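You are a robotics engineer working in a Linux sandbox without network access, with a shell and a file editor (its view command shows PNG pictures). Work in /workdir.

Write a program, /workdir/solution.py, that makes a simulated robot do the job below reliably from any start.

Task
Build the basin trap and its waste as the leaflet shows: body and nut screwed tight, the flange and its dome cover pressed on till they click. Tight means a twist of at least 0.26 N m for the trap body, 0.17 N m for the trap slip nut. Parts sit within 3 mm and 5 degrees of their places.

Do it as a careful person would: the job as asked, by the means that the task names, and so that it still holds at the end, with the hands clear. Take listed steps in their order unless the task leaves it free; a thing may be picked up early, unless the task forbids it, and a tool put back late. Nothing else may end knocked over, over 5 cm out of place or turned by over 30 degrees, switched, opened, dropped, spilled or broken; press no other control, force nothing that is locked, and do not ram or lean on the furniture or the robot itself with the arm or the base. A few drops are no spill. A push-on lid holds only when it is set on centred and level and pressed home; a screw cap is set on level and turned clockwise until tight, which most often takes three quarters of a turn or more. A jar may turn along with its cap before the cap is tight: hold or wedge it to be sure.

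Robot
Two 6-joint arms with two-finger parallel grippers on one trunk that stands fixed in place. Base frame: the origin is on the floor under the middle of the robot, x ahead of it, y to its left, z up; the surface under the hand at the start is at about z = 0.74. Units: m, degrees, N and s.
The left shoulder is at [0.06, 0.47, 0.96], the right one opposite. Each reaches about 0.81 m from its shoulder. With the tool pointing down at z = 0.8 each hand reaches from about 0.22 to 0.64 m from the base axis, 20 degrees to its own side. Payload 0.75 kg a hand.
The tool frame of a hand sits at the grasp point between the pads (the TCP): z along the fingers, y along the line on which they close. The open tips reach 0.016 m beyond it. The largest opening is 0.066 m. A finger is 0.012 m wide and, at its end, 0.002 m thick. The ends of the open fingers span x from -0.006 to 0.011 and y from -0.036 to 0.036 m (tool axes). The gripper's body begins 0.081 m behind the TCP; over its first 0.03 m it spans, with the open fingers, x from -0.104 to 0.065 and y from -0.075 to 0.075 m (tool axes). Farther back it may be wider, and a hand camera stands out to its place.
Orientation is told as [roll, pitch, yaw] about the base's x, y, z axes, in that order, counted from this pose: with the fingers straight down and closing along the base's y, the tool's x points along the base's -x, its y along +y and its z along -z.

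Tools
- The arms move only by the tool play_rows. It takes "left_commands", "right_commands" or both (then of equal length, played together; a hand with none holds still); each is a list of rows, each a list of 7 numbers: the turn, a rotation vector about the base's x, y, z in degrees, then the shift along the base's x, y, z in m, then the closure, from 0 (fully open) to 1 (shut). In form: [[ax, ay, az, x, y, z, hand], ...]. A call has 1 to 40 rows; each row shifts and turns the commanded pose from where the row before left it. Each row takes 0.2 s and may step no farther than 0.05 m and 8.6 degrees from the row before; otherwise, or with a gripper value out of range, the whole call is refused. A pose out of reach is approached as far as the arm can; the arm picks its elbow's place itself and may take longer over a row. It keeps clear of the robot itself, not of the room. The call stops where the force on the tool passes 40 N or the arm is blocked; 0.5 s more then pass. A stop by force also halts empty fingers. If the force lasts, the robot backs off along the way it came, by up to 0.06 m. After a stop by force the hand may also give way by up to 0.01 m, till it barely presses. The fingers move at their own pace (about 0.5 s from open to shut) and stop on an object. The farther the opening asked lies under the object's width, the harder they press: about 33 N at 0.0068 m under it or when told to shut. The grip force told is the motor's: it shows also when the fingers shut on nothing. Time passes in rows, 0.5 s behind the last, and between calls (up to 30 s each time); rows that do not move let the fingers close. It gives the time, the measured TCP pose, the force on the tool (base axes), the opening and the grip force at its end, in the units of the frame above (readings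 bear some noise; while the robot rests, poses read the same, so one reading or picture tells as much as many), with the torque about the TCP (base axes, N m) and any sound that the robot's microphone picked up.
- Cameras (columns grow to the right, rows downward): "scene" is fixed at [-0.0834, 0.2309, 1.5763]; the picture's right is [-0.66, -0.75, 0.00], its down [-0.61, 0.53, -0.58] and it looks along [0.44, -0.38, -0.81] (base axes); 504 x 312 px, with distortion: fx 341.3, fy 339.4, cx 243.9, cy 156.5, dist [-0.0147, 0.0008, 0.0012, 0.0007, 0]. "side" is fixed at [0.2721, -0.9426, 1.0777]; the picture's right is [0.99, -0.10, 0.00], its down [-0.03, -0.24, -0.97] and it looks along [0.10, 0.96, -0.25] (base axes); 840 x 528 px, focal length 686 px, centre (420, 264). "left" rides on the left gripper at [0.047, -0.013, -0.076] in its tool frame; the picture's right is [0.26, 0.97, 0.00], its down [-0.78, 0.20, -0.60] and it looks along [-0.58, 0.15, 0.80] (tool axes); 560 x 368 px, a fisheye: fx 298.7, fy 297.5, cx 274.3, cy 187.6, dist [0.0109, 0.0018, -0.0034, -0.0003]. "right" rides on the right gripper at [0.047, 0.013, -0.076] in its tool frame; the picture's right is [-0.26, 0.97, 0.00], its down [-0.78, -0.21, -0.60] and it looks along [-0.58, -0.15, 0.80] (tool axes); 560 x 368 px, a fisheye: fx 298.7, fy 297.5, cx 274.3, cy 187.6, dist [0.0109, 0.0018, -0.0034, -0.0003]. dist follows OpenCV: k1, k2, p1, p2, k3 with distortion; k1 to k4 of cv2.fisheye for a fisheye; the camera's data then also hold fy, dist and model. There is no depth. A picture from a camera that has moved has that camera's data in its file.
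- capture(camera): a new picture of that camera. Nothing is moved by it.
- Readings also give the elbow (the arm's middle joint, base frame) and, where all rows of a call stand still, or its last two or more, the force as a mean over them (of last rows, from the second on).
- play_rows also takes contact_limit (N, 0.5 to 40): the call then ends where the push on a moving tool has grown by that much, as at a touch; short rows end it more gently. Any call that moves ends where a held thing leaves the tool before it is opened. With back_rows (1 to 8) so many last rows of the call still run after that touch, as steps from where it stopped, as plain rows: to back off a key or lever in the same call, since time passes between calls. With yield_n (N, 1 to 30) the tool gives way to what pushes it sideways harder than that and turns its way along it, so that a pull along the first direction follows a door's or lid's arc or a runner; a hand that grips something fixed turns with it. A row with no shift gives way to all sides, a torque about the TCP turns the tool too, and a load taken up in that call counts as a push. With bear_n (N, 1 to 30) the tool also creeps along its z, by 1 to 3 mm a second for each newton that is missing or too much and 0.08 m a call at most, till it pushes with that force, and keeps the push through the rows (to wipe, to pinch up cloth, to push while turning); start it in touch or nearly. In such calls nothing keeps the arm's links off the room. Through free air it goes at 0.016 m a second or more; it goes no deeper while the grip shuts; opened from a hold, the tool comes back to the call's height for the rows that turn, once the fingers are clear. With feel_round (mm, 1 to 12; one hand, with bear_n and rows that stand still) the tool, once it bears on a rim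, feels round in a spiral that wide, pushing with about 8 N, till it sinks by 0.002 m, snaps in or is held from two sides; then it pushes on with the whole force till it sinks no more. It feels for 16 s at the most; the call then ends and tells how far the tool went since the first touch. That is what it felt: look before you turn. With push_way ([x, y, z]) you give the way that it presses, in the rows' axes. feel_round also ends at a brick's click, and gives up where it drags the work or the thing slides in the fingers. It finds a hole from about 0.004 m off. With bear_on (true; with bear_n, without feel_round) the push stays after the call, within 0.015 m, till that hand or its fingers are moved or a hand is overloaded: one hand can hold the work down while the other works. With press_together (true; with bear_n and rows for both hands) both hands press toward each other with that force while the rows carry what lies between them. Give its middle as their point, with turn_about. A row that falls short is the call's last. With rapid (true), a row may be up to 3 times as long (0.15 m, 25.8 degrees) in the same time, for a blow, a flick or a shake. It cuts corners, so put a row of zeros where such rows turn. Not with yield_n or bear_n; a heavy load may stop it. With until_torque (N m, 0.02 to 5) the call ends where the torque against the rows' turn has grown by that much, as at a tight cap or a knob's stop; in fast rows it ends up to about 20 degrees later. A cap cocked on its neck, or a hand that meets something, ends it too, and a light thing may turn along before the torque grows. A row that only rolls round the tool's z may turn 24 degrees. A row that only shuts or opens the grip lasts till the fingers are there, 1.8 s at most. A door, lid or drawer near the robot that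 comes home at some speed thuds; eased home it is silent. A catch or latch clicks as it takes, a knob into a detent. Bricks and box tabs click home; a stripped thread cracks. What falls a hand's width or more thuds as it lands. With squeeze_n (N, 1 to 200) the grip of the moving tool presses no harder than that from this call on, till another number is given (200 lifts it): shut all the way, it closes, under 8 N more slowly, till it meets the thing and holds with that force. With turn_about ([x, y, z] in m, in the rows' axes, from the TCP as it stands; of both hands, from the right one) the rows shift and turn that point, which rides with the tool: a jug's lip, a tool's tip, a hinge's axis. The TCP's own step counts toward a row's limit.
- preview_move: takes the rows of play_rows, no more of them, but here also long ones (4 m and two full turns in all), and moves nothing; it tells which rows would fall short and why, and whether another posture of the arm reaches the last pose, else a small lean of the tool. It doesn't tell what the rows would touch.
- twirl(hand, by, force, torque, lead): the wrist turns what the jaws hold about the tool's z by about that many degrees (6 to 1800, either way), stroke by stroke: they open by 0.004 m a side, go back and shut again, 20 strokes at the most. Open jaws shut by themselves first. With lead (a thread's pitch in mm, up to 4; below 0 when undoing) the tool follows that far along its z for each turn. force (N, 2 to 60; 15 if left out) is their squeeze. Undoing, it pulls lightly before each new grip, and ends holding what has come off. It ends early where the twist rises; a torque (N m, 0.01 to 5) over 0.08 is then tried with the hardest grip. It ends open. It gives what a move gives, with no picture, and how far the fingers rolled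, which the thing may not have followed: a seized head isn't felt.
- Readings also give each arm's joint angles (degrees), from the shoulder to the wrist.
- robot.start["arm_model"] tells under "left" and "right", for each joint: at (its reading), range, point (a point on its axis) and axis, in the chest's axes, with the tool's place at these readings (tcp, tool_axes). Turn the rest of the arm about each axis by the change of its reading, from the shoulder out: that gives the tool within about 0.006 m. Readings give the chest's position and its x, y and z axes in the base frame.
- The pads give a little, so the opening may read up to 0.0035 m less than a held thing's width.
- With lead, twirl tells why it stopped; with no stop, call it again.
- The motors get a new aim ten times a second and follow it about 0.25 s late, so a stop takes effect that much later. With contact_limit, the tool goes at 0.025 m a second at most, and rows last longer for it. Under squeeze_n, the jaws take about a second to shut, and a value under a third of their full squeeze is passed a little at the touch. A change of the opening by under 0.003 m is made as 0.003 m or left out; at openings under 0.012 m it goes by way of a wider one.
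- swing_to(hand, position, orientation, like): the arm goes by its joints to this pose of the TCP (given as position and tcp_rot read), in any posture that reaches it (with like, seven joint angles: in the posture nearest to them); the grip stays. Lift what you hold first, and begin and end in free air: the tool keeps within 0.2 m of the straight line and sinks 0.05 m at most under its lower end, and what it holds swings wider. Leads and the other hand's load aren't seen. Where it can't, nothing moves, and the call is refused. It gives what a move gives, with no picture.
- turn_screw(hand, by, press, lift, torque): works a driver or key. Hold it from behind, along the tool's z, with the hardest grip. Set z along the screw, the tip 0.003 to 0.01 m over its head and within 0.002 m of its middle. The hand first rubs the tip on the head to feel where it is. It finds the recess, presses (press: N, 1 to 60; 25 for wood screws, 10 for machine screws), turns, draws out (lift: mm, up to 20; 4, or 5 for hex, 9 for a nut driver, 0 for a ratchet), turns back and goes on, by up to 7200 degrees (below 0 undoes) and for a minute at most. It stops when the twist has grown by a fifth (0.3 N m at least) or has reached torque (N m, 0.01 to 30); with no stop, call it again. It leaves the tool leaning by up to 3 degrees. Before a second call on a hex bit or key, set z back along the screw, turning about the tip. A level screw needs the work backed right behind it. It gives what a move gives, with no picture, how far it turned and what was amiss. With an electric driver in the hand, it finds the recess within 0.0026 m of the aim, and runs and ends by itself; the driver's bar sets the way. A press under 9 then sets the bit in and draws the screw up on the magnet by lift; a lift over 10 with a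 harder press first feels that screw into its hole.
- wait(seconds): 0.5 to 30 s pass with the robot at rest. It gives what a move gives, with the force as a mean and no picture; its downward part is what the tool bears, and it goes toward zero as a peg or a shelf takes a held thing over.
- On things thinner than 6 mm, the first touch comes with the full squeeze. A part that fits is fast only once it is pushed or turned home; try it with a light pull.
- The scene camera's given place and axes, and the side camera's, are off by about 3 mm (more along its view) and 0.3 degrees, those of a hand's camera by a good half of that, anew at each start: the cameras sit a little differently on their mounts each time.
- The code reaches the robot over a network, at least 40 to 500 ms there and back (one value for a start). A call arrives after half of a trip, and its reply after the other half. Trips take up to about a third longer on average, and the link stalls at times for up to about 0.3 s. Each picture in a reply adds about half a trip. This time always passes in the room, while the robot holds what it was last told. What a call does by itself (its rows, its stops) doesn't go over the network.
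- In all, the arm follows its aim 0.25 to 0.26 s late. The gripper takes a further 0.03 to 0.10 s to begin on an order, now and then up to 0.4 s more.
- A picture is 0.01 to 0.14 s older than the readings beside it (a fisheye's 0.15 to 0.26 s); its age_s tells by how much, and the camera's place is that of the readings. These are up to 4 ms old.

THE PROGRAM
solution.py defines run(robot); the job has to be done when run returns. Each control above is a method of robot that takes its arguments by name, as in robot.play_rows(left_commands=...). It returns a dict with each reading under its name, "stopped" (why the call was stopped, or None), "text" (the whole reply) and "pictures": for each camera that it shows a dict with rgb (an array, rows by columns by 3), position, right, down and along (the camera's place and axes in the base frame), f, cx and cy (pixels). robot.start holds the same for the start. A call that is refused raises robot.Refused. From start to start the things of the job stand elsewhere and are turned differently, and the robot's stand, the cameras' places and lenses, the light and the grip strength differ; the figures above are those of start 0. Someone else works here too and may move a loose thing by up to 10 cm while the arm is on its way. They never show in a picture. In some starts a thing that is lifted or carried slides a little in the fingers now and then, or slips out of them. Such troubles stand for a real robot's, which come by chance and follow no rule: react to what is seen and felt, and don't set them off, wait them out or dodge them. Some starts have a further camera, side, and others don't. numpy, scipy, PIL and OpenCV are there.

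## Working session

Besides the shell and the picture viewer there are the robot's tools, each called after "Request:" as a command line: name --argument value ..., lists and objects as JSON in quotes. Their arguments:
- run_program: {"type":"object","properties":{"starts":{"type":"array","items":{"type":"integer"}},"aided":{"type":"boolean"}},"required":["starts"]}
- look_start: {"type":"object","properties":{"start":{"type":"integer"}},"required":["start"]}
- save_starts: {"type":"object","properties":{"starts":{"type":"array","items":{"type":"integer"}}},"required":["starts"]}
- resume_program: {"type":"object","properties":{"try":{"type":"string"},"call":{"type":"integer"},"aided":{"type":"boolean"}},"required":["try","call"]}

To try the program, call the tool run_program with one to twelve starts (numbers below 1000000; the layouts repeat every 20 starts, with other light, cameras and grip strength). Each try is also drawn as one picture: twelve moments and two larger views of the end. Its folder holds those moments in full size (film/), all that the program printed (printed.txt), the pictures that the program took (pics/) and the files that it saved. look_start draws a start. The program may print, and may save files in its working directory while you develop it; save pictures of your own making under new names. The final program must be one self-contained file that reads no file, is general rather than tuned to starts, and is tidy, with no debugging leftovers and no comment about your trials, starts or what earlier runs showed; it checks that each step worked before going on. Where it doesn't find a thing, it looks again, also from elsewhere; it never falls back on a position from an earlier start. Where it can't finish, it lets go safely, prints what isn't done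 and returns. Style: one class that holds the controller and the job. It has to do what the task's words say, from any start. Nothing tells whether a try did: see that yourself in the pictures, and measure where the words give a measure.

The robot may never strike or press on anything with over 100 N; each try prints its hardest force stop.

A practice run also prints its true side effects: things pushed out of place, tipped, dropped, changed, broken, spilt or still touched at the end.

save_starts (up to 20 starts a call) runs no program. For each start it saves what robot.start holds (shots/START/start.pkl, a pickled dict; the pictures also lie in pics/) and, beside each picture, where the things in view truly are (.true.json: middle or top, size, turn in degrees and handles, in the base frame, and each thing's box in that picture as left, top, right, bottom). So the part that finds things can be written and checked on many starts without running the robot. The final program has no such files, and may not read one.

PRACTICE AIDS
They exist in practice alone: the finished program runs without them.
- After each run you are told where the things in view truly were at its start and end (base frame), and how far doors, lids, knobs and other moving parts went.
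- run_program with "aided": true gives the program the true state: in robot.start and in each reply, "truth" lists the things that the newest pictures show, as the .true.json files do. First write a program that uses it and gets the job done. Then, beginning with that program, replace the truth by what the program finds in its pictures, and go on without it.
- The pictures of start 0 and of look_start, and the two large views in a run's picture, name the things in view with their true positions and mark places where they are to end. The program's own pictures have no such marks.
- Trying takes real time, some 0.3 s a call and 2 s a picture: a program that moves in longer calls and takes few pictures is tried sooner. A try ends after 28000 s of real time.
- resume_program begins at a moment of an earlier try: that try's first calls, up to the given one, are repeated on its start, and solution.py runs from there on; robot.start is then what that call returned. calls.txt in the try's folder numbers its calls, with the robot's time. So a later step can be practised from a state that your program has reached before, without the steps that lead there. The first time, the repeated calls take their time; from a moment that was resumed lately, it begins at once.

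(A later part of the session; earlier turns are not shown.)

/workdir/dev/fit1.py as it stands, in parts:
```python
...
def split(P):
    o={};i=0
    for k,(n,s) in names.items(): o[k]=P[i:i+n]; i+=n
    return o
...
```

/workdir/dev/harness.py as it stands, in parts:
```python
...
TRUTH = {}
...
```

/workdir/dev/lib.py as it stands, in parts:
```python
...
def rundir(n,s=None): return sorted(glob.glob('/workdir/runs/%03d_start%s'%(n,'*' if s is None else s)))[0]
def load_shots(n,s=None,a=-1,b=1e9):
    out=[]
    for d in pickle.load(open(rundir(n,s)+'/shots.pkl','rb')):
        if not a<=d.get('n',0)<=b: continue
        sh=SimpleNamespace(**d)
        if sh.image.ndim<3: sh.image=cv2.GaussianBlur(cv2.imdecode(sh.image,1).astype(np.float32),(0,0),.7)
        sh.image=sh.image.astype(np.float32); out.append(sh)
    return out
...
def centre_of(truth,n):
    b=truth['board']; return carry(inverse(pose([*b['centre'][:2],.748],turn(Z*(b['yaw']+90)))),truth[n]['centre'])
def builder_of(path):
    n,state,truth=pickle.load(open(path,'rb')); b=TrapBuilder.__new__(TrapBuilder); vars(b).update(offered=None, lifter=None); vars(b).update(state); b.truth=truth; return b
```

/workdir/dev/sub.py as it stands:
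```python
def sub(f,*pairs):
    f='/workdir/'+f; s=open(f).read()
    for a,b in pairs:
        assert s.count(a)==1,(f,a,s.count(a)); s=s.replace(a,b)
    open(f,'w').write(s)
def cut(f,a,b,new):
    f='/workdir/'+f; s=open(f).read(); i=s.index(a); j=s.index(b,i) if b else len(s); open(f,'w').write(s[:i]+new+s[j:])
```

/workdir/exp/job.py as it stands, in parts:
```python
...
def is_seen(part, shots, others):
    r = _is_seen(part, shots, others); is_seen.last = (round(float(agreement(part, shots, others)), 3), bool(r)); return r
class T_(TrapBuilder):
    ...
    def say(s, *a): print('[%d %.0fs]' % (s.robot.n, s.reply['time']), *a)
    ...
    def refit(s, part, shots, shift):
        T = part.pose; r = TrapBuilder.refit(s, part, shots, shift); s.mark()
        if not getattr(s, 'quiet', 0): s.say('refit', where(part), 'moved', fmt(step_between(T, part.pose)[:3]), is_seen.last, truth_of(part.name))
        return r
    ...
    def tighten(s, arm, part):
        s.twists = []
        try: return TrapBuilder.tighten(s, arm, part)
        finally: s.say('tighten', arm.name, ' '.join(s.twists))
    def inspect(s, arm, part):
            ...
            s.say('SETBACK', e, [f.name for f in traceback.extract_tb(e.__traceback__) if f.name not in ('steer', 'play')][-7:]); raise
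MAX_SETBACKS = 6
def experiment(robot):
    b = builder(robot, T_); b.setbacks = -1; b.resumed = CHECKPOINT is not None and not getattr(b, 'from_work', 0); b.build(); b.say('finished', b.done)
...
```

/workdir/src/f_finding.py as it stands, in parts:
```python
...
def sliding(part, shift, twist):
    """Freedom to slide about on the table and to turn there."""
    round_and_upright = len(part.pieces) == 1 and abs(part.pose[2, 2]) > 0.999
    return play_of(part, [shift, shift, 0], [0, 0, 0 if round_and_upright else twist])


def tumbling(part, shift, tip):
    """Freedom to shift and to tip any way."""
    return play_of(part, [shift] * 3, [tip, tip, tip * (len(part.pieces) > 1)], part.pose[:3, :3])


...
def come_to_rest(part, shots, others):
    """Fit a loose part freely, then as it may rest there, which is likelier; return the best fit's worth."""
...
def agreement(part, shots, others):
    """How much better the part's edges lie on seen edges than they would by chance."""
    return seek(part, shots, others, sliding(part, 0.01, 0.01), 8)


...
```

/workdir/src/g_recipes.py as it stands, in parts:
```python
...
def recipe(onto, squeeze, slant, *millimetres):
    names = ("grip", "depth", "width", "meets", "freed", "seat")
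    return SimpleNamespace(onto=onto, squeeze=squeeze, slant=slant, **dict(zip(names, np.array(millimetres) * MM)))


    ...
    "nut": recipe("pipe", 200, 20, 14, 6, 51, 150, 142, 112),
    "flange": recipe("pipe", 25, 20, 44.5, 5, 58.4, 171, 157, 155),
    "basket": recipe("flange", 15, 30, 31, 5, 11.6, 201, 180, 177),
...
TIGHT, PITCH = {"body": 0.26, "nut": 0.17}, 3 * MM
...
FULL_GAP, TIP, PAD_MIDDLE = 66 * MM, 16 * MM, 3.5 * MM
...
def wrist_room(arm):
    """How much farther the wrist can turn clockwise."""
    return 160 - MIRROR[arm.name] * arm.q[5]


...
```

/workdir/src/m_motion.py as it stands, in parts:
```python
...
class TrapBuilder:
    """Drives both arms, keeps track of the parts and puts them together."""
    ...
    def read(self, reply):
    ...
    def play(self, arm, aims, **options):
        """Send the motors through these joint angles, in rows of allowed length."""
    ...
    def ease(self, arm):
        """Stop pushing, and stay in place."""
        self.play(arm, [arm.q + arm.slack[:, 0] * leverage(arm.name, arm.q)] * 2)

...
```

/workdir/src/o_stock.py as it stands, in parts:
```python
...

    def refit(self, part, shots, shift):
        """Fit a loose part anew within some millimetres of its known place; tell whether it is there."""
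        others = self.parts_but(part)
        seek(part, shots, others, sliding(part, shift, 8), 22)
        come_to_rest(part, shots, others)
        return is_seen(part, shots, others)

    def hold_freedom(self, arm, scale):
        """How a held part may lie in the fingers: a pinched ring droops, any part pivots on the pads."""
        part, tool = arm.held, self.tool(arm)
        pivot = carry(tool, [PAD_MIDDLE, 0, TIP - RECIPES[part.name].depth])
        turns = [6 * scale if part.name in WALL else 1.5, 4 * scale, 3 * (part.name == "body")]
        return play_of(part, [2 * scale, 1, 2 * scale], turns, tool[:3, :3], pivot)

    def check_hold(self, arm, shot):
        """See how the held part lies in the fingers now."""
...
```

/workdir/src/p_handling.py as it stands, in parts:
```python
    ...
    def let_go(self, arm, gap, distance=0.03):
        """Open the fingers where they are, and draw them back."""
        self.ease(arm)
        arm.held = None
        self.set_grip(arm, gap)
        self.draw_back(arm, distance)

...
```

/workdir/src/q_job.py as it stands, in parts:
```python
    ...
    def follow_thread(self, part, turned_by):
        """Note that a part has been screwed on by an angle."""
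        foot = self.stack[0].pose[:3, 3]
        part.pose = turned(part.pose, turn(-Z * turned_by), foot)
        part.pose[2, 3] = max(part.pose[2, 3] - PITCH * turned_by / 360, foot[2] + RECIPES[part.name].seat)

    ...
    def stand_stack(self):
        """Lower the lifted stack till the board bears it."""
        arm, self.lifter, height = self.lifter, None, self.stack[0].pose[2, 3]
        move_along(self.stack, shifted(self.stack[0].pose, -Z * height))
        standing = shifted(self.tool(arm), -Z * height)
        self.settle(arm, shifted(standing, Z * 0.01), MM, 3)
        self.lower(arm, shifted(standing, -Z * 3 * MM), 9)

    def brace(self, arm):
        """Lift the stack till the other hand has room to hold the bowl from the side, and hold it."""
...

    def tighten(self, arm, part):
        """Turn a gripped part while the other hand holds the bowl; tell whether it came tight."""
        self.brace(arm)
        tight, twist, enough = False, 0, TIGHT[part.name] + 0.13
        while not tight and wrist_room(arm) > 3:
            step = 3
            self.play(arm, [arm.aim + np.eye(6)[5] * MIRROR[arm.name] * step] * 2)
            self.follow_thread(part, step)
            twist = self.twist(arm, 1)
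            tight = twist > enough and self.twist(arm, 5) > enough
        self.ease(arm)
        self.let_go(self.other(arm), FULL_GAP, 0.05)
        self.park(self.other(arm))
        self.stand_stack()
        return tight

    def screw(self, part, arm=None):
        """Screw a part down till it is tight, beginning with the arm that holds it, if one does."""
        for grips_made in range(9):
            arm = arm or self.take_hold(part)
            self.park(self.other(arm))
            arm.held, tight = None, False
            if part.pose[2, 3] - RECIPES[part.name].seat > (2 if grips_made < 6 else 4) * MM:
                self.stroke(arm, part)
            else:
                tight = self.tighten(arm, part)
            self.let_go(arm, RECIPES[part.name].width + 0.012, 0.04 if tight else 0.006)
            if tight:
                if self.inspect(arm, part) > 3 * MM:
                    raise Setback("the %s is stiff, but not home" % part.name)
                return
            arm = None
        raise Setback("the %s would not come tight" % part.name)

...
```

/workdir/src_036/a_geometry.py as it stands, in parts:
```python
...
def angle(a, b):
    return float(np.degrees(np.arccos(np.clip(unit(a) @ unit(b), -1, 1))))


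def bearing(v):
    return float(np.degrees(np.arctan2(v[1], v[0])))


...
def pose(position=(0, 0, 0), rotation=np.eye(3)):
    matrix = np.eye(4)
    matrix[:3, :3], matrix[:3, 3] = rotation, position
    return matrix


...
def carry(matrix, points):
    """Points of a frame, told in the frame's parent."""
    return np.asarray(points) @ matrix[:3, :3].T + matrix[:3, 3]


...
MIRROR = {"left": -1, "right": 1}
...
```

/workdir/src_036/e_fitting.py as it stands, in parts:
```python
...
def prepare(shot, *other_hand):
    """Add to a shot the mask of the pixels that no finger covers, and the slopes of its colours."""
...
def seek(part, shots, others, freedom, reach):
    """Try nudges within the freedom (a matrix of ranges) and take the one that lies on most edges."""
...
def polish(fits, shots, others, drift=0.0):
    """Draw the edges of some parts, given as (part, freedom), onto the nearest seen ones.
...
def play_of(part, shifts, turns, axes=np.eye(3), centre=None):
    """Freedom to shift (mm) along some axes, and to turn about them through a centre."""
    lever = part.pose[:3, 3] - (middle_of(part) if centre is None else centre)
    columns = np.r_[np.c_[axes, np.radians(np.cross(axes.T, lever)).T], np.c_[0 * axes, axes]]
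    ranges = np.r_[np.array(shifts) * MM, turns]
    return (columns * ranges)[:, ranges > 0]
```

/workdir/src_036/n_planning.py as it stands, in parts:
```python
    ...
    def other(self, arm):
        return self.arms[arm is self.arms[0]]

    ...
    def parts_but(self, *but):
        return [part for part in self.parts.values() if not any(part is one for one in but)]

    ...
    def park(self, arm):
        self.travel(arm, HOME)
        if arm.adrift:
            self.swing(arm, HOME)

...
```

```bash
cd /workdir && cat src/b_pictures.py src/c_calibration.py src/e_fitting.py; sed -n 120,200p src/d_shapes.py
```

```text
# ------------------------------------------------------------------ pictures

def bulge(lens, theta):
    """The fisheye's stretch at an angle (in radians) from its axis."""
    return np.polyval([*lens.dist[::-1], 1], theta**2)


def project(shot, points):
    """Pixels at which a shot shows the points."""
    seen = (points - shot.camera[:3, 3]) @ shot.camera[:3, :3]
    off = np.hypot(seen[..., 0], seen[..., 1]) + 1e-12
    theta = np.arctan2(off, seen[..., 2])
    stretch = theta * bulge(shot.lens, np.minimum(theta, 1.4)) / off
    return seen[..., :2] * stretch[..., None] * shot.lens.focus + shot.lens.centre


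def rays(lens, pixels):
    """Directions of pixels in the camera's axes."""
    flat = (pixels - lens.centre) / lens.focus
    theta = off = np.linalg.norm(flat, axis=-1, keepdims=True) + 1e-12
    for _ in range(4):
        theta = off / bulge(lens, theta)
    return np.concatenate([flat * np.sin(theta) / off, np.cos(theta)], -1)


def on_level(camera, directions, height=0.0):
    """Where rays of a camera meet a level plane."""
    ways = directions @ camera[:3, :3].T
    return camera[:3, 3] + ways * (height - camera[2, 3]) / np.minimum(ways[..., 2:], -1e-3)


def sample(image, pixels):
    """Values of an image at a table of pixels; zero outside it."""
    return cv2.remap(image, pixels.astype(np.float32), None, cv2.INTER_LINEAR)


def peak(rows):
    """Place and height of the highest value of each row."""
    at = np.clip(rows.argmax(1), 1, rows.shape[1] - 2)
    before, top, after = (rows[np.arange(len(rows)), at + k] for k in (-1, 0, 1))
    return at + np.clip(0.5 * (before - after) / (before - 2 * top + after - 1e-9), -1, 1), top


def is_teal(image):
    red, green, blue = np.moveaxis(image, -1, 0)
    return (green - red > 0.15 * green + 2) & (green > 35) & (abs(blue - green) < 0.28 * green)


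def is_wood(image):
    red, green, blue = np.moveaxis(image, -1, 0)
    return (red > green - 8) & (red - blue > 0.12 * red + 2) & (red > 60)


def board_outline(shot):
    """Rays to the line where the board's teal meets its white rim, and to one pixel outside it."""
    teal = cv2.morphologyEx(is_teal(shot.image).astype(np.uint8), cv2.MORPH_OPEN, np.ones((3, 3)))
    contours = cv2.findContours(teal, cv2.RETR_EXTERNAL, cv2.CHAIN_APPROX_NONE)[0]
    contours = [c[:, 0].astype(float) for c in contours if cv2.contourArea(c) > 400]
    if not contours:
        return np.zeros((2, 0, 3))
    pixels = np.vstack(contours)[::5]
    along = unit(np.vstack([np.roll(c, -6, 0) - np.roll(c, 6, 0) for c in contours]))[::5]
    outward = along[:, ::-1] * [-1, 1]
    reach = np.linalg.norm(on_level(shot.camera, rays(shot.lens, pixels)) - shot.camera[:3, 3], axis=1)
    past_rim = np.outer(shot.lens.focus[0] / reach, [0.012, 0.018, 0.024])
    beyond = sample(shot.image, pixels[:, None] + past_rim[..., None] * outward[:, None])
    red = sample(shot.image, pixels[:, None] + np.arange(-4, 4.1, 0.5)[:, None] * outward[:, None])[..., 0]
    at, rise = peak(red[:, 2:] - red[:, :-2])
    pixels += (at / 2 - 3.5)[:, None] * outward
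    good = (rise > 12) & is_wood(beyond).any(1) & (red.min(1) > 0)
    return rays(shot.lens, np.stack([pixels, pixels + outward])[:, good])


# ------------------------------------------------------------------ calibration

BOARD_HALF, BOARD_CORNER, BOARD_RIM = np.array([0.156, 0.2615]), 0.009, 0.004
# Heights of the table and of the rails on which the rings lie.
TABLE, RAILS = -0.008, 0.007

# An arm's errors: six joint zeros, the shift and tilt of its base, the shift and turn of its
# camera, and the pixels by which that camera's blur moves the board's outline.
ERROR_SPREAD = np.r_[3, 0.7, 0.7, 2.5, 2.5, 2.5, 0.04, 0.04, 0.008, 0.4, 0.4, [2 * MM] * 3, [0.3] * 3, 0.4]
JOINT_PLAY = np.full(6, 0.05)


def base_pose(hand, errors):
    return turned(pose(errors[6:9]), turn([*errors[9:11], 0]), SHOULDER[hand] + errors[6:9])


def true_tool(hand, errors, q):
    return base_pose(hand, errors) @ forward(hand, q + errors[:6])


def true_camera(arm, errors, q):
    return true_tool(arm.name, errors, q) @ nudged(arm.mount, errors[11:17])


def beyond_board(points):
    """Signed distance of points from the board's teal area, seen from above."""
    out = np.abs(points[..., :2]) - BOARD_HALF + BOARD_CORNER
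    return np.linalg.norm(np.maximum(out, 0), axis=-1) + np.minimum(out.max(-1), 0) - BOARD_CORNER


def outline_misfit(arm, shot, errors, play):
    """Pixels by which a shot's outline misses the board, and their slopes for the errors."""
    shot.camera = true_camera(arm, errors, shot.q + play)
    shot.tool = true_tool(arm.name, errors, shot.q + play)
    on, outside = on_level(shot.camera, shot.outline)
    pixel = np.maximum(abs(beyond_board(outside) - beyond_board(on)), 0.7 * MM * shot.camera[2, 3] / 0.3)
    miss, by_camera = slopes(lambda step: beyond_board(on_level(nudged(shot.camera, step), shot.outline[0])) / pixel,
                             np.zeros(6), [1e-5] * 3 + [1e-3] * 3)
    by_errors = slopes(lambda e: step_between(shot.camera, true_camera(arm, e, shot.q + play)),
                       errors, ERROR_SPREAD * 1e-3)[1]
    return miss + errors[17], by_camera @ by_errors + np.eye(18)[17]


def calibrate(arm, shots, tolerances):
    """Refine the arm's errors from shots of the board; return the share of the outline that fits."""
    size = len(ERROR_SPREAD)
    prior = block_diag(arm.knowledge, *[np.diag(JOINT_PLAY**-2.0)] * len(shots))
    change = np.zeros(len(prior))
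    for tolerance in tolerances:
        normal, pull, misses = prior.copy(), prior @ change, []
        for index, shot in enumerate(shots):
            own = np.r_[:size, size + 6 * index:size + 6 * index + 6]
            miss, slope = outline_misfit(arm, shot, arm.errors + change[:size], change[own[size:]])
            slope = np.c_[slope, slope[:, :6]]
            weight = 0.3 / tolerance**2 / (1 + (miss / tolerance / 2)**2)**2
            normal[np.ix_(own, own)] += slope.T * weight @ slope
            pull[own] += slope.T * weight @ miss
            misses.extend(miss)
        change -= np.linalg.solve(normal, pull)
    arm.errors = arm.errors + change[:size]
    arm.knowledge = np.linalg.inv(np.linalg.inv(normal)[:size, :size])
    for shot, play in zip(shots, change[size:].reshape(-1, 6)):
        outline_misfit(arm, shot, arm.errors, play)
    return np.sum(np.abs(misses) < 1) / max(len(misses), 100)


def board_middle(shots):
    """Rough middle of the board, from where the shots show teal."""
    grid = np.stack(np.meshgrid(np.arange(0, 0.9, 0.01), np.arange(-0.6, 0.6, 0.01), [0.0]), -1)[:, :, 0]
    votes = np.zeros(grid.shape[:2], np.float32)
    for shot in shots:
        seen = sample(shot.image, project(shot, grid))
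        votes += 1.0 * is_teal(seen) - is_wood(seen)
    fit = cv2.boxFilter(np.sign(votes), -1, tuple(int(200 * half) for half in BOARD_HALF))
    return grid[np.unravel_index(fit.argmax(), fit.shape)]


# ------------------------------------------------------------------ fitting shapes to pictures

def prepare(shot, *other_hand):
    """Add to a shot the mask of the pixels that no finger covers, and the slopes of its colours."""
    fingers = finger_mask(shot, shot.tool, shot.gap)
    fingers |= (shot.image.max(-1) < 75) & (cv2.dilate(fingers, np.ones((17, 17))) > 0)
    if other_hand:
        fingers |= finger_mask(shot, *other_hand)
    shot.free = 1 - cv2.dilate(fingers, np.ones((7, 7)))
    shot.free[:2] = shot.free[-2:] = shot.free[:, :2] = shot.free[:, -2:] = 0
    shot.slopes = [cv2.Sobel(shot.image, -1, *order) * shot.free[..., None] / 8 for order in ((1, 0), (0, 1))]


def trace(part, shots, others, reach, spacing):
    """Edge strength across each visible edge point of a part, in half pixels up to the reach,
    and the pixels by which the point moves across for a nudge of the part."""
    strengths, motions = [np.zeros((0, 4 * reach + 1))], [np.zeros((0, 6))]
    for shot in shots:
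        eye = shot.camera[:3, 3]
        points, ways = edges_of(part, eye, spacing * np.linalg.norm(eye - part.pose[:3, 3]) / shot.lens.focus[0])
        shown = (sample(shot.free, project(shot, points[None]))[0] > 0) & ~hidden(points, eye, [part, *others])
        if shown.sum() < 8:
            continue
        points, ways = points[shown], ways[shown]
        pixels = project(shot, points)
        moved = (project(shot, points + 1e-4 * np.eye(3)[:, None]) - pixels) / 1e-4
        along = unit(np.einsum("nk,knp->np", ways, moved))
        across = along[:, ::-1] * [-1, 1]
        motion = np.sum(moved * across, -1).T
        motions.append(np.c_[motion, np.radians(np.cross(points - part.pose[:3, 3], motion))])
        probes = pixels[:, None] + np.arange(-reach, reach + 0.1, 0.5)[:, None] * across[:, None]
        by_x, by_y = (sample(slope, probes) for slope in shot.slopes)
        rise, stray = (np.linalg.norm(by_x * way[:, :1, None] + by_y * way[:, 1:, None], axis=-1)
                       for way in (across, along))
        strengths.append(np.maximum(rise - stray, 0))
    return np.vstack(strengths), np.vstack(motions)


def seek(part, shots, others, freedom, reach):
    """Try nudges within the freedom (a matrix of ranges) and take the one that lies on most edges."""
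    strength, motion = trace(part, shots, others, reach, 7)
    if len(strength) < 12:
        return -1.0
    worth = (strength / (strength + 8)).astype(np.float32)
    worth -= cv2.blur(worth, (21, 1))
    worth[:, [0, -1]] = 0
    rng, best = np.random.default_rng(0), np.zeros(freedom.shape[1])
    for scale, count in ((1, 900), (0.3, 300), (0.1, 200)):
        tries = best + scale * rng.uniform(-1, 1, (count, len(best))) * (np.arange(count) > 0)[:, None]
        at = np.clip(np.rint(2 * (reach + tries @ (motion @ freedom).T)), 0, 4 * reach).astype(int)
        scores = worth[np.arange(len(worth)), at].sum(1) / (len(worth) + 30) - 0.01 * np.mean(tries**2, 1)
        best = tries[scores.argmax()]
    part.pose = nudged(part.pose, freedom @ best)
    return scores.max()


def misses(part, shot, others, tolerance):
    """Pixels from a part's edges to the nearest seen ones, the weight of each, and its slopes."""
    strength, motion = trace(part, [shot], others, 4, 3)
    offsets = np.arange(-4, 4.1, 0.5)
    crest = (strength >= np.roll(strength, 1, 1)) & (strength >= np.roll(strength, -1, 1))
    choice = np.argmax(crest * strength / (strength + 15) * np.exp(-(offsets / tolerance)**2 / 4), 1)
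    at, rise = peak(np.where(abs(np.arange(len(offsets)) - choice[:, None]) <= 1, strength, 0))
    miss = at / 2 - 4
    return miss, 0.5 * rise**2 / (rise**2 + 100) / (1 + (miss / tolerance)**2)**2, motion


def polish(fits, shots, others, drift=0.0):
    """Draw the edges of some parts, given as (part, freedom), onto the nearest seen ones.
    The cameras after the first may be out of place by the drift."""
    parts = [part for part, _ in fits]
    starts, cameras = [part.pose for part in parts], [shot.camera for shot in shots]
    sizes = [freedom.shape[1] for _, freedom in fits] + [3] * len(shots)
    slots = np.split(np.arange(sum(sizes)), np.cumsum(sizes)[:-1])
    drifts, amount = drift * np.sign(np.arange(len(shots))), np.zeros(sum(sizes))
    for tolerance in (1.5, 1.0, 0.7, 0.6):
        normal, pull = 4 * np.eye(len(amount)), -4 * amount
        for ((part, freedom), own), (shot, spread, shared) in product(
                zip(fits, slots), zip(shots, drifts, slots[len(fits):])):
            miss, weight, motion = misses(part, shot, [*parts, *others], tolerance)
            slope = np.zeros((len(miss), len(amount)))
            slope[:, own], slope[:, shared] = motion @ freedom, -spread * motion[:, :3]
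            normal += slope.T * weight @ slope
            pull += slope.T * weight @ miss
        amount += np.linalg.solve(normal, pull)
        for (part, freedom), start, own in zip(fits, starts, slots):
            part.pose = nudged(start, freedom @ amount[own])
        for shot, camera, spread, shared in zip(shots, cameras, drifts, slots[len(fits):]):
            shot.camera = shifted(camera, spread * amount[shared])


def play_of(part, shifts, turns, axes=np.eye(3), centre=None):
    """Freedom to shift (mm) along some axes, and to turn about them through a centre."""
    lever = part.pose[:3, 3] - (middle_of(part) if centre is None else centre)
    columns = np.r_[np.c_[axes, np.radians(np.cross(axes.T, lever)).T], np.c_[0 * axes, axes]]
    ranges = np.r_[np.array(shifts) * MM, turns]
    return (columns * ranges)[:, ranges > 0]
        for piece, frame in pieces(parts)])


def move_along(parts, place):
    """Give the first of some parts a new pose, and take the others with it."""
    change = place @ np.linalg.inv(parts[0].pose)
    for part in parts:
        part.pose = change @ part.pose


def middle_of(part):
    return carry(part.pose, Z * part.height / 2)


def floor_under(points):
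    """Height of the board or table under points."""
    return np.where(beyond_board(points) < 0.006, 0.0, TABLE)


def off_leaflet(points, leaflet):
    """Signed distance of points from the leaflet and its stand; the frame lies at its foot."""
    x, y, z = carry(inverse(leaflet), points).T
    return np.max([0.5 * (z - TABLE) - 0.866 * x, abs(y) - 0.215, z - 0.26], 0)


def off_platform(points):
    """Signed distance of points in the robot's frame from the slab that bears its arms."""
    return np.maximum(points[:, 0] - 0.215, points[:, 2] - 0.835)


# ------------------------------------------------------------------ the gripper

# Cuts through a finger, in mm: z, from x, to x, and how far its inner and outer faces lie outside the gap.
FINGER = np.array([(16, -3, 10, 0, 2), (0, -8, 12, 1, 11), (-20, -17, 16, 2.5, 22), (-35, -23, 19, 3.5, 27),
                   (-45, -27, 25, 4, 29), (-52, -27, 26, 4.5, 29), (-72, -21, 17, 5, 28)]) * MM
# Its rail, motor, wrist and two cameras, as boxes between two corners.
HOUSING = np.array([[(-26, -77, -98), (18, 77, -72)], [(-42, -22, -135), (12, 22, -84)],
                    [(-42, -28, -215), (25, 28, -135)], [(-118, -32, -139), (-58, 32, -95)],
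                    [(16, -24, -92), (65, 24, -70)]]) * MM


def finger_cuts(gap, side):
    """Corners of the cuts through one finger."""
    return np.stack([np.column_stack([FINGER[:, x], side * (gap / 2 + FINGER[:, y]), FINGER[:, 0]])
                     for x, y in ((1, 3), (2, 3), (2, 4), (1, 4))], 1)


def finger_mask(shot, tool, gap):
    """The pixels of a shot that a hand's fingers cover."""
    mask = np.zeros(shot.image.shape[:2], np.uint8)
    for side in (-1, 1):
        cuts = finger_cuts(gap, side)
        cuts = np.linspace(cuts, np.roll(cuts, 1, 1), 6).swapaxes(0, 1).reshape(len(cuts), -1, 3)
        pixels = project(shot, carry(tool, cuts)).astype(np.int32)
        for pair in zip(pixels, pixels[1:]):
            cv2.fillConvexPoly(mask, cv2.convexHull(np.vstack(pair)), 1)
    return mask


def hand_cloud():
    """Points all over the shut hand, and for each the side to which it goes as the hand opens."""
    points, sides = [], []
    for side in (-1, 1):
        cuts = finger_cuts(0, side)
        cuts = np.linspace(cuts, np.roll(cuts, 1, 1), 3, endpoint=False)
        points.append(np.linspace(cuts[:, :-1], cuts[:, 1:], 3, endpoint=False).reshape(-1, 3))
        sides += [side] * len(points[-1])
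    for low, high in HOUSING:
        grid = np.stack(np.meshgrid(*[np.linspace(a, b, int((b - a) / 0.025) + 2) for a, b in zip(low, high)]), -1)
        points.append(grid[((grid == low) | (grid == high)).any(-1)])
        sides += [0] * len(points[-1])
    return np.vstack(points), np.outer(sides, Y)


HAND_POINTS, HAND_SIDES = hand_cloud()
# Away from the fingertips the hand's shape is known less well, so it keeps more room there.
HAND_MARGIN = np.clip(-0.1 * HAND_POINTS[:, 2], 0, 0.008)


def hand_points(tool, gap):
    return carry(tool, HAND_POINTS + HAND_SIDES * gap / 2)
```

```bash
cd /workdir && cat src/f_finding.py
```

```text
# ------------------------------------------------------------------ finding things on the table

GREY, BLACK, RED, BLUE, YELLOW, WOOD, CHROME = range(7)
HUES = {"seal": BLACK, "washer": RED, "ring": BLUE, "basket": YELLOW, "flange": CHROME, "dome": CHROME}
# How far a part's axis is tipped when it lies on its side.
LYING = {"bowl": 90, "body": 94, "pipe": 90, "nut": 90, "flange": 78, "basket": 100}
COMPACT = ("flange", "dome", "basket")
CELL = 0.004
FIELD = np.stack(np.meshgrid(np.arange(-0.28, 0.34, CELL), np.arange(-0.54, 0.54, CELL),
                             np.arange(0.002, 0.116, CELL), indexing="ij"), -1)


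def tints(image):
    """Red and blue against green, and brightness, all as logarithms."""
    red, green, blue = np.moveaxis(np.log(image + 8), -1, 0)
    return np.stack([red - green, blue - green, green], -1)


def white_balance(shots):
    """What tints a camera gives to a middle grey, judged by the board and the table."""
    spots = FIELD[::3, ::3, 0]
    colours = np.vstack([sample(shot.image, project(shot, spots)) for shot in shots])
    out = np.vstack([beyond_board(spots)] * len(shots))
    teal = np.median(tints(colours[is_teal(colours) & (out < 0)]), 0)
    wood = np.median(tints(colours[is_wood(colours) & (out > 0.01) & (out < 0.12)]), 0)
    return (teal + wood) / 2 + [0.11, 0.12, 0]


def hues_of(shot):
    """How much each pixel looks like each hue, from 0 to 1."""
    red, blue, light = np.moveaxis(tints(shot.image) - shot.balance, -1, 0)

    def above(value, limit, width):
        return np.clip(0.5 + (value - limit) / width, 0, 1)

    plain = above(red, -0.2, 0.1) * above(-red, -0.3, 0.1)
    pale = plain * above(blue, -0.17, 0.08) * above(-blue, -0.2, 0.1)
    black = above(-light, 0.55, 0.4) * above(-abs(red), -0.3, 0.1)
    busy = cv2.GaussianBlur(abs(light - cv2.GaussianBlur(light, (0, 0), 3)), (0, 0), 2)
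    chrome = above(busy, 0.045, 0.06) * above(red, -0.2, 0.15) * (1 - black)
    return np.stack([pale, black, above(red - abs(blue), 0.3, 0.3), above(blue, 0.2, 0.15), above(-blue, 0.7, 0.3),
                     plain * above(-blue, 0.17, 0.08), chrome], -1).astype(np.float32)


def hues_at(points, shots):
    """The mean hues that the shots show at a table of points."""
    sums = np.zeros((*points.shape[:2], CHROME + 2), np.float32)
    for shot in shots:
        hues = np.dstack([hues_of(shot), np.ones_like(shot.free)]) * shot.free[..., None]
        for first in range(0, len(points), 20):
            sums[first:first + 20] += sample(hues, project(shot, points[first:first + 20]))
    return sums[..., :-1] / (sums[..., -1:] + 0.3)


def find_leaflet(shots):
    """Pose of the middle of the leaflet's foot: paper lies inside its outline, wood before and beside it."""
    slope = np.array([0.5, 0, 0.866])
    rims = [(Y * y, slope, -X) for y in np.linspace(-0.2, 0.2, 9)]
    rims += [(side * 0.21 * Y + slope * up, -side * Y, side * Y) for side in (-1, 1) for up in (0.01, 0.03, 0.06)]
    paper, bare = (np.array([rim[0] + TABLE * Z + reach * rim[way] for rim in rims for reach in (0.005, 0.02)])
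                   for way in (1, 2))
    rng, best = np.random.default_rng(0), np.array([0.22, 0, 0])
    for scale in (1, 0.3, 0.1):
        tries = best + scale * rng.uniform(-1, 1, (1000, 3)) * [0.07, 0.25, 14]
        poses = [pose([x, y, 0], turn(Z * yaw)) for x, y, yaw in tries]
        grey = hues_at(np.array([carry(place, np.vstack([paper, bare])) for place in poses]), shots)[..., GREY]
        choice = np.argmax(grey[:, :len(paper)].mean(1) - grey[:, len(paper):].mean(1))
        best = tries[choice]
    return poses[choice]


def rested(part, rotation):
    """The pose in which a part so turned rests on the level zero, with its middle over the origin."""
    middle = rotation[:, 2] * part.height / 2
    return pose([-middle[0], -middle[1], -(part.skin @ rotation[2]).min()], rotation)


def stances(part):
    """The poses in which a part may stand, lean on the board's edge or lie."""
    spouted = len(part.pieces) > 1
    yaws = [turn(Z * yaw) for yaw in range(0, 360, 15)]
    rotations = (yaws if spouted else yaws[:1]) + [turn(X * 180)] * (part.name in ("bowl", "nut", "flange"))
    if part.name in LYING:
        tips = [LYING[part.name], -LYING[part.name]][:1 + spouted]
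        rotations += [yaw @ turn(X * tip) for tip in tips for yaw in yaws]
    if part.name in COMPACT:
        rotations += [yaw @ turn(X * 16) for yaw in yaws[::3]]
    poses = [rested(part, rotation) for rotation in rotations]
    return poses + [shifted(poses[0], Z * RAILS)] * int(part.height < 0.01)


def hull_of(shots, leaflet):
    """The hues that all shots agree on in each cell over the table, and where a thing may lie."""
    points = FIELD + Z * floor_under(FIELD)[..., None]
    hull = hues_at(points.reshape(len(points), -1, 3), shots).reshape(*points.shape[:3], -1)**2
    ground = points[:, :, 0]
    top = (hull[:, :, 0, WOOD] > 0.4) | (beyond_board(ground) < 0.02)
    labels = cv2.connectedComponents(cv2.erode(top.astype(np.uint8), np.ones((3, 3))))[1]
    table = labels == np.median(labels[beyond_board(ground) < 0])
    outline = cv2.convexHull(cv2.findNonZero(table.astype(np.uint8)))
    table = cv2.erode(cv2.fillConvexPoly(np.zeros(table.shape, np.uint8), outline, 1), np.ones((9, 9))) > 0
    views = sum(sample(shot.free, project(shot, ground)) * (np.linalg.norm(ground - shot.camera[:3, 3], axis=-1) < 0.6)
                for shot in shots)
    return hull, table & (views > 1) & (off_leaflet(ground.reshape(-1, 3), leaflet).reshape(table.shape) > 0.01)


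def filling(part):
    """Points in a part's walls, and points a little outside it, in its own frame."""
    cloud = np.random.default_rng(0).uniform(part.skin.min(0) - 0.01, part.skin.max(0) + 0.01, (6000, 3))
    depth = distance_to(cloud, [new_part(part.name, shape=part.pieces)])
    return cloud[solid(cloud, part)][:120], cloud[(depth > 0.004) & (depth < 0.009)][:120]


def guess_by_shape(part, filled, vacant):
    """The likeliest poses of a part: its hue fills it there, and ends round it."""
    cells = np.argwhere(vacant & (cv2.dilate(filled[..., 1:8].max(-1), np.ones((7, 7))) > 0.25))
    strides, values, poses = np.array([filled[0].size, filled.shape[2], 1]), filled.ravel(), stances(part)
    scores, fillings = np.zeros((len(poses), len(cells))), filling(part)
    for row, place in zip(scores, poses):
        for points, weight in zip(fillings, (1, -0.6)):
            steps = np.rint((carry(place, points) - FIELD[0, 0, 0] * Z) / CELL).astype(int)
            steps = steps[(steps[:, 2] >= 0) & (steps[:, 2] < filled.shape[2])]
            row += weight * values.take((cells @ strides[:2])[:, None] + steps @ strides, mode="clip").mean(1)
    found, marks = [], np.array([place[:3, :3] @ [0.5 * (len(part.pieces) > 1), 0, 1] for place in poses])
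    spots = FIELD[cells[:, 0], cells[:, 1], 0] * [1, 1, 0]
    while len(found) < 18 and scores.max(initial=0) > 0.06:
        row, cell = np.unravel_index(scores.argmax(), scores.shape)
        found.append(shifted(poses[row], spots[cell] + Z * floor_under(spots[cell])))
        near = np.linalg.norm(spots - spots[cell], axis=1) < (0.035 if part.height > 0.01 else 0.01)
        scores[np.ix_(np.linalg.norm(marks - marks[row], axis=1) < 0.6, near)] = -1
        scores[abs(marks[:, 2] - marks[row, 2]) < 0.5] -= 0.05 * near
    return found


def guess_by_spot(part, filled, vacant):
    """Every stance of a part at each of the spots where its hue is thickest."""
    layer = filled[..., 1:int(part.height / CELL)].mean(-1)
    blur = 0.65 * part.pieces[0].tubes[0, 1] / CELL
    heap = cv2.GaussianBlur(layer, (0, 0), blur) - cv2.GaussianBlur(layer, (0, 0), 2.5 * blur)
    peaks = vacant & (heap == cv2.dilate(heap, np.ones((7, 7))))
    peaks &= heap > 0.3 * heap[peaks].max(initial=0.01)
    spots = FIELD[:, :, 0][peaks][np.argsort(-heap[peaks])[:4]] * [1, 1, 0]
    return [shifted(place, spot + Z * floor_under(spot)) for spot in spots for place in stances(part)]


def sliding(part, shift, twist):
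    """Freedom to slide about on the table and to turn there."""
    round_and_upright = len(part.pieces) == 1 and abs(part.pose[2, 2]) > 0.999
    return play_of(part, [shift, shift, 0], [0, 0, 0 if round_and_upright else twist])


def tumbling(part, shift, tip):
    """Freedom to shift and to tip any way."""
    return play_of(part, [shift] * 3, [tip, tip, tip * (len(part.pieces) > 1)], part.pose[:3, :3])


def rests(part):
    """How a nearly upright part may rest where it is: level on the board, the rails or the table,
    or leaning over the board's edge."""
    middle, radius = middle_of(part) * [1, 1, 0], part.pieces[0].tubes[0, 1]
    out, outward = slopes(beyond_board, middle, [MM] * 3)
    out, level = out - BOARD_RIM, turn_onto(part.pose[:3, 2], Z) @ part.pose[:3, :3]
    foot_out = out - part.height / 8
    lean = np.degrees(np.arcsin(-TABLE / (radius + np.clip(foot_out, 0, radius))))
    options = [(out < 0.004, level, 0), (out < 0 and part.height < 0.01, level, RAILS), (out > radius - 0.006, level, TABLE),
               (-0.006 < foot_out < radius + 0.006, turn(np.cross(Z, outward) * lean) @ level, TABLE)]
    return [shifted(rested(part, rotation), middle + Z * height) for possible, rotation, height in options if possible]


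def come_to_rest(part, shots, others):
    """Fit a loose part freely, then as it may rest there, which is likelier; return the best fit's worth."""
    seek(part, shots, others, tumbling(part, 2, 8), 12)
    polish([(part, tumbling(part, 2, 5))], shots, others)
    upright = angle(part.pose[:3, 2], Z) < 45
    trials = [(agreement(part, shots, others) - upright * (0.12 if part.name == "dome" else 0.05), part.pose)]
    for part.pose in rests(part) * upright:
        seek(part, shots, others, sliding(part, 6, 3), 14)
        polish([(part, play_of(part, [2, 2, 0.5], [0, 0, 3 * (part.name == "body")]))], shots, others)
        trials.append((agreement(part, shots, others), part.pose))
    worth, part.pose = max(trials, key=lambda trial: trial[0])
    return worth


def nearest_shots(shots, point, count=6):
    """The nearest of the shots that have a point in view."""
    showing = [shot for shot in shots if sample(shot.free, project(shot, point[None, None])).any()]
    return sorted(showing, key=lambda shot: np.linalg.norm(shot.camera[:3, 3] - point))[:count]


def agreement(part, shots, others):
    """How much better the part's edges lie on seen edges than they would by chance."""
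    return seek(part, shots, others, sliding(part, 0.01, 0.01), 8)


def find_spout(body, shots, others):
    """Turn the upright body to where its spout is seen best."""
    start, trials = body.pose, []
    for yaw in range(0, 360, 15):
        body.pose = start @ pose(rotation=turn(Z * yaw))
        trials.append((seek(body, shots, others, play_of(body, [1, 1, 3], [0, 0, 9]), 14) + 0.01 * (yaw == 0), body.pose))
    body.pose = pose(start[:3, 3], max(trials, key=lambda trial: trial[0])[1][:3, :3])


def is_seen(part, shots, others):
    """Whether the shots show a part's edges, and its colour if it has one, where it is thought to be."""
    hue, shares = HUES.get(part.name, CHROME), []
    points = carry(part.pose, filling(part)[0])
    for shot in shots * (hue != CHROME):
        pixels = project(shot, points[None])
        shown = (sample(shot.free, pixels)[0] > 0) & ~hidden(points, shot.camera[:3, 3], others)
        shares.extend(sample(hues_of(shot), pixels)[0, shown, hue])
    return agreement(part, shots, others) > 0.05 and (len(shares) < 10 or np.mean(shares) > 0.25)


def find_part(part, shots, hull, vacant, others):
    """Fit a part from its likeliest poses, and return the results as (worth, pose), best first."""
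    filled, trials, results = hull[..., HUES.get(part.name, GREY)], [], []
    for part.pose in (guess_by_spot if part.name in COMPACT else guess_by_shape)(part, filled, vacant):
        near = nearest_shots(shots, middle_of(part))
        trials.append((seek(part, near, others, sliding(part, 10, 14), 16), part.pose, near))
    for _, part.pose, near in sorted(trials, key=lambda trial: -trial[0])[:7]:
        seek(part, near, others, tumbling(part, 4, 14), 12)
        worth, inside = come_to_rest(part, near, others), carry(part.pose, filling(part)[0])
        cells = np.rint((inside - FIELD[0, 0, 0] - np.outer(floor_under(inside), Z)) / CELL).astype(int)
        hue = filled[tuple(np.clip(cells, 0, np.array(filled.shape) - 1).T)].mean()
        overlap = np.mean(distance_to(inside, others) < -2 * MM)
        results.append((worth + 0.1 * hue + 0.02 * part.pose[2, 2] - 0.5 * overlap, part.pose))
    return sorted(results, key=lambda result: -result[0])
```

```bash
cd /workdir && cat dev/lib.py | head -60; cat dev/sub.py
```

```text
"""exec-able: loads src + helpers for offline work"""
import glob,sys,pickle,time
exec(''.join(open(f).read() for f in sorted(glob.glob('/workdir/src/*.py'))))
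sys.path.insert(0,'/workdir/dev'); from cam0 import sheet
np.set_printoptions(precision=2,suppress=True,linewidth=220)
def rundir(n,s=None): return sorted(glob.glob('/workdir/runs/%03d_start%s'%(n,'*' if s is None else s)))[0]
def load_shots(n,s=None,a=-1,b=1e9):
    out=[]
    for d in pickle.load(open(rundir(n,s)+'/shots.pkl','rb')):
        if not a<=d.get('n',0)<=b: continue
        sh=SimpleNamespace(**d)
        if sh.image.ndim<3: sh.image=cv2.GaussianBlur(cv2.imdecode(sh.image,1).astype(np.float32),(0,0),.7)
        sh.image=sh.image.astype(np.float32); out.append(sh)
    return out
def bgr(shot): return np.ascontiguousarray(np.clip(shot.image[...,::-1],0,255).astype(np.uint8))
def save(ims,cols,name='a'): cv2.imwrite('/workdir/v/%s.png'%name,sheet(ims,cols))
def text(im,t,at=(3,14),col=(0,255,255),s=.45): cv2.putText(im,str(t),at,0,s,(0,0,0),3); cv2.putText(im,str(t),at,0,s,col,1); return im
def overlay(s,parts,centre=None,w=160,size=400,col=(0,0,255),gamma=1,others=()):
    c=project(s,centre if centre is not None else carry(parts[0].pose,Z*SHAPES[parts[0].name][0].tubes[:,3].max()/2)); k=size/w
    im=cv2.resize(cv2.getRectSubPix(bgr(s),(w,w),tuple(map(float,np.clip(c,-500,1000)))),(size,size),interpolation=cv2.INTER_CUBIC); eye=s.camera[:3,3]
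    im=(255*(im/255.)**gamma).astype(np.uint8)
    for p in parts:
        pts,_=edges_of(p,eye,4*np.linalg.norm(eye-p.pose[:3,3])/300); pts=pts[~hidden(pts,eye,[*parts,*others])]
        for u in (project(s,pts)-c)*k+(size-1)/2:
            if abs(u).max()<2000: cv2.circle(im,(int(u[0]*8),int(u[1]*8)),7,col if p.name!='washer' else (255,255,0),-1,cv2.LINE_AA,3)
    return im[::-1,::-1].copy()
def P(name,T): return new_part(name,T)
def truth_pose(truth,n):
    b=truth['board']; B=inverse(pose([*b['centre'][:2],.748],turn(Z*(b['yaw']+90)))); t=truth[n]
    c=carry(B,t['centre']); R=turn(Z*(t['yaw']-b['yaw']-90))
    return pose(c-R@[0.013*(n=='body'),0,t['size'][2]/2],R)
def survey_of(l): return load_shots(28+(l>=10),20+l)
def state_of(l): return pickle.load(open(rundir(28+(l>=10),20+l)+'/ck_cal.pkl','rb'))
def centre_of(truth,n):
    b=truth['board']; return carry(inverse(pose([*b['centre'][:2],.748],turn(Z*(b['yaw']+90)))),truth[n]['centre'])
def builder_of(path):
    n,state,truth=pickle.load(open(path,'rb')); b=TrapBuilder.__new__(TrapBuilder); vars(b).update(offered=None, lifter=None); vars(b).update(state); b.truth=truth; return b
def sub(f,*pairs):
    f='/workdir/'+f; s=open(f).read()
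    for a,b in pairs:
        assert s.count(a)==1,(f,a,s.count(a)); s=s.replace(a,b)
    open(f,'w').write(s)
def cut(f,a,b,new):
    f='/workdir/'+f; s=open(f).read(); i=s.index(a); j=s.index(b,i) if b else len(s); open(f,'w').write(s[:i]+new+s[j:])
```

```bash
cd /workdir && cat > dev/ly.py <<'E'
exec(open('/workdir/dev/lib.py').read())
for ck,calls in (('11_flange',(862,864)),('12_flange',(902,905)),('13_flange',(942,945))):
    b=builder_of(rundir(38,45)+'/ck_%s.pkl'%ck); part=b.parts['flange']; known=part.pose; others=b.parts_but(part)
    shots=[s for s in load_shots(38,45,calls[0],calls[1])]
    for s in shots: prepare(s)
    print(ck,'known yaw %.1f tilt %.1f'%(bearing(known[:3,2]),angle(known[:3,2],Z)),known[:3,3]*1e3, 'true mid',centre_of(shots[0].truth,'flange')*1e3)
    for ss,sh in (([shots[0]],7),(shots[::-1],3)):
        start=part.pose
        seek(part, ss, others, sliding(part, sh, 8), 22); w=come_to_rest(part, ss, others)
        print('  free  %.3f yaw %.1f tilt %.1f'%(w,bearing(part.pose[:3,2]),angle(part.pose[:3,2],Z)),'top',carry(part.pose,Z*.046)*1e3); free=part.pose
        part.pose=start; seek(part,ss,others,play_of(part,[sh,sh,2],[0,0,0]),22); polish([(part,play_of(part,[2,2,2],[1,1,1]))],ss,others)
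        print('  fixed %.3f yaw %.1f tilt %.1f'%(agreement(part,ss,others),bearing(part.pose[:3,2]),angle(part.pose[:3,2],Z)),'top',carry(part.pose,Z*.046)*1e3)
E
python dev/ly.py
```

```text
11_flange known yaw -82.5 tilt 77.7 [  26.44 -284.46   10.77] true mid [  28.34 -305.55   16.  ]
  free  0.169 yaw -94.0 tilt 77.3 top [  32.33 -329.77   20.52]
  fixed 0.178 yaw -82.7 tilt 77.8 top [  32.96 -328.45   20.08]
  free  0.205 yaw -83.7 tilt 77.8 top [  32.77 -327.58   19.98]
  fixed 0.206 yaw -83.0 tilt 77.9 top [  32.8  -327.71   20.03]
12_flange known yaw -86.7 tilt 77.6 [   4.82 -275.46   10.74] true mid [   5.2  -297.95   16.  ]
  free  0.143 yaw -89.2 tilt 74.1 top [   7.39 -321.25   20.37]
  fixed 0.165 yaw -86.8 tilt 77.6 top [   7.03 -325.     21.48]
  free  0.170 yaw -82.5 tilt 77.9 top [   7.   -323.12   21.02]
  fixed 0.187 yaw -87.2 tilt 77.5 top [   7.42 -320.41   20.1 ]
13_flange known yaw -11.8 tilt 78.2 [ -32.58 -283.39   11.48] true mid [ -10.99 -287.24   16.  ]
  free  0.179 yaw -14.3 tilt 78.8 top [  11.96 -292.6    20.83]
  fixed 0.158 yaw -11.8 tilt 78.2 top [   9.9  -291.74   20.1 ]
  free  0.212 yaw -15.0 tilt 79.5 top [   9.94 -291.95   19.96]
  fixed 0.173 yaw -11.9 tilt 78.2 top [  10.18 -291.72   20.15]
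```

```bash
cd /workdir && cat > /tmp/e.py <<'E'
exec(open('/workdir/dev/sub.py').read())
cut('src/o_stock.py','    def refit(self','    def hold_freedom','''    def refit(self, part, shots, shift):
        """Fit a loose part anew within some millimetres of its known place; tell whether it is there.
        Seen from its end, a lying part hardly shows how it is turned, so what is known of that counts."""
        others, known = self.parts_but(part), part.pose
        seek(part, shots, others, sliding(part, shift, 8), 22)
        trials = [(come_to_rest(part, shots, others), part.pose)]
        if abs(known[2, 2]) < 0.7:
            part.pose = known
            seek(part, shots, others, play_of(part, [shift, shift, 2], [0, 0, 0]), 22)
            polish([(part, tumbling(part, 2, 1))], shots, others)
            trials.append((agreement(part, shots, others) + 0.03, part.pose))
        part.pose = max(trials, key=lambda trial: trial[0])[1]
        return is_seen(part, shots, others)

''')
sub('src/g_recipes.py',('recipe("pipe", 25, 20, 44.5, 5, 58.4','recipe("pipe", 25, 20, 44.5, 10, 58.4'))
cut('src/q_job.py','    def tighten(self','    def screw(self','''    def wind(self, arm, part):
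        """Turn a gripped part by the wrist alone, in steps that shrink as the twist grows, since the
        thread may end hard; tell whether it came tight. The wrist's own friction adds to the readings."""
        twist, enough = 0, TIGHT[part.name] + 0.11
        while wrist_room(arm) > 3:
            step = np.clip((enough - twist) / 0.15 + 0.4, 0.7, 2)
            self.play(arm, [arm.aim + np.eye(6)[5] * MIRROR[arm.name] * step])
            self.follow_thread(part, step)
            twist = self.twist(arm, 1)
            if twist > enough and self.twist(arm, 4) > enough - 0.02:
                return True
        return False

    def tighten(self, arm, part):
        """Turn a gripped part while the other hand holds the bowl; tell whether it came tight."""
        self.brace(arm)
        tight = self.wind(arm, part)
        self.ease(arm)
        self.let_go(self.other(arm), FULL_GAP, 0.05)
        self.park(self.other(arm))
        self.stand_stack()
        return tight

''')
sub('exp/job.py',("finally: s.say('tighten', arm.name, ' '.join(s.twists))","finally: s.say('tighten', arm.name, len(s.twists), 'run %.2f' % np.median([float(t.split(':')[1].split('/')[0]) for t in s.twists] or [0]), ' '.join(s.twists[-24:]))"))
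s=open('/workdir/exp/job.py').read()
s=s.replace("MAX_SETBACKS = 6\n",'''    def wind(s, arm, part):
        r = TrapBuilder.wind(s, arm, part)
        if not r: return r
        h, side = s.other(arm), MIRROR[arm.name]; out = []
        def yaws():
            for a in s.arms: s.robot.capture(camera=a.name)
            return '(%s)' % ' '.join('%d' % TRUTH[n]['yaw'] for n in ('nut', 'body', 'bowl')[part.name == 'body':])
        def step(d, show):
            s.play(arm, [arm.aim + np.eye(6)[5] * side * d]); t = s.reply[arm.name + '_torque'][2]
            out.append('%.1f:%.2f%s' % (side * arm.q[5], t, yaws() if show else '')); return t
        def flush(tag): print('   PROBE', part.name, tag, ' '.join(out)); del out[:]
        out.append(yaws()); top = 0.55 if part.name == 'body' else 0.42
        for k in range(24):
            if wrist_room(arm) < 3 or step(0.8, k % 4 == 3) > top: break
        out.append(yaws()); flush('on')
        s.ease(arm); out.append(yaws())
        for k in range(24): step(-0.8, k % 6 == 5)
        flush('back')
        s.twists.append('0:0.05/|again|')
        return TrapBuilder.wind(s, arm, part)
MAX_SETBACKS = 6
''')
open('/workdir/exp/job2.py','w').write(s)
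E
python /tmp/e.py && python build.py exp/job2.py
```

```text
2288 lines
```

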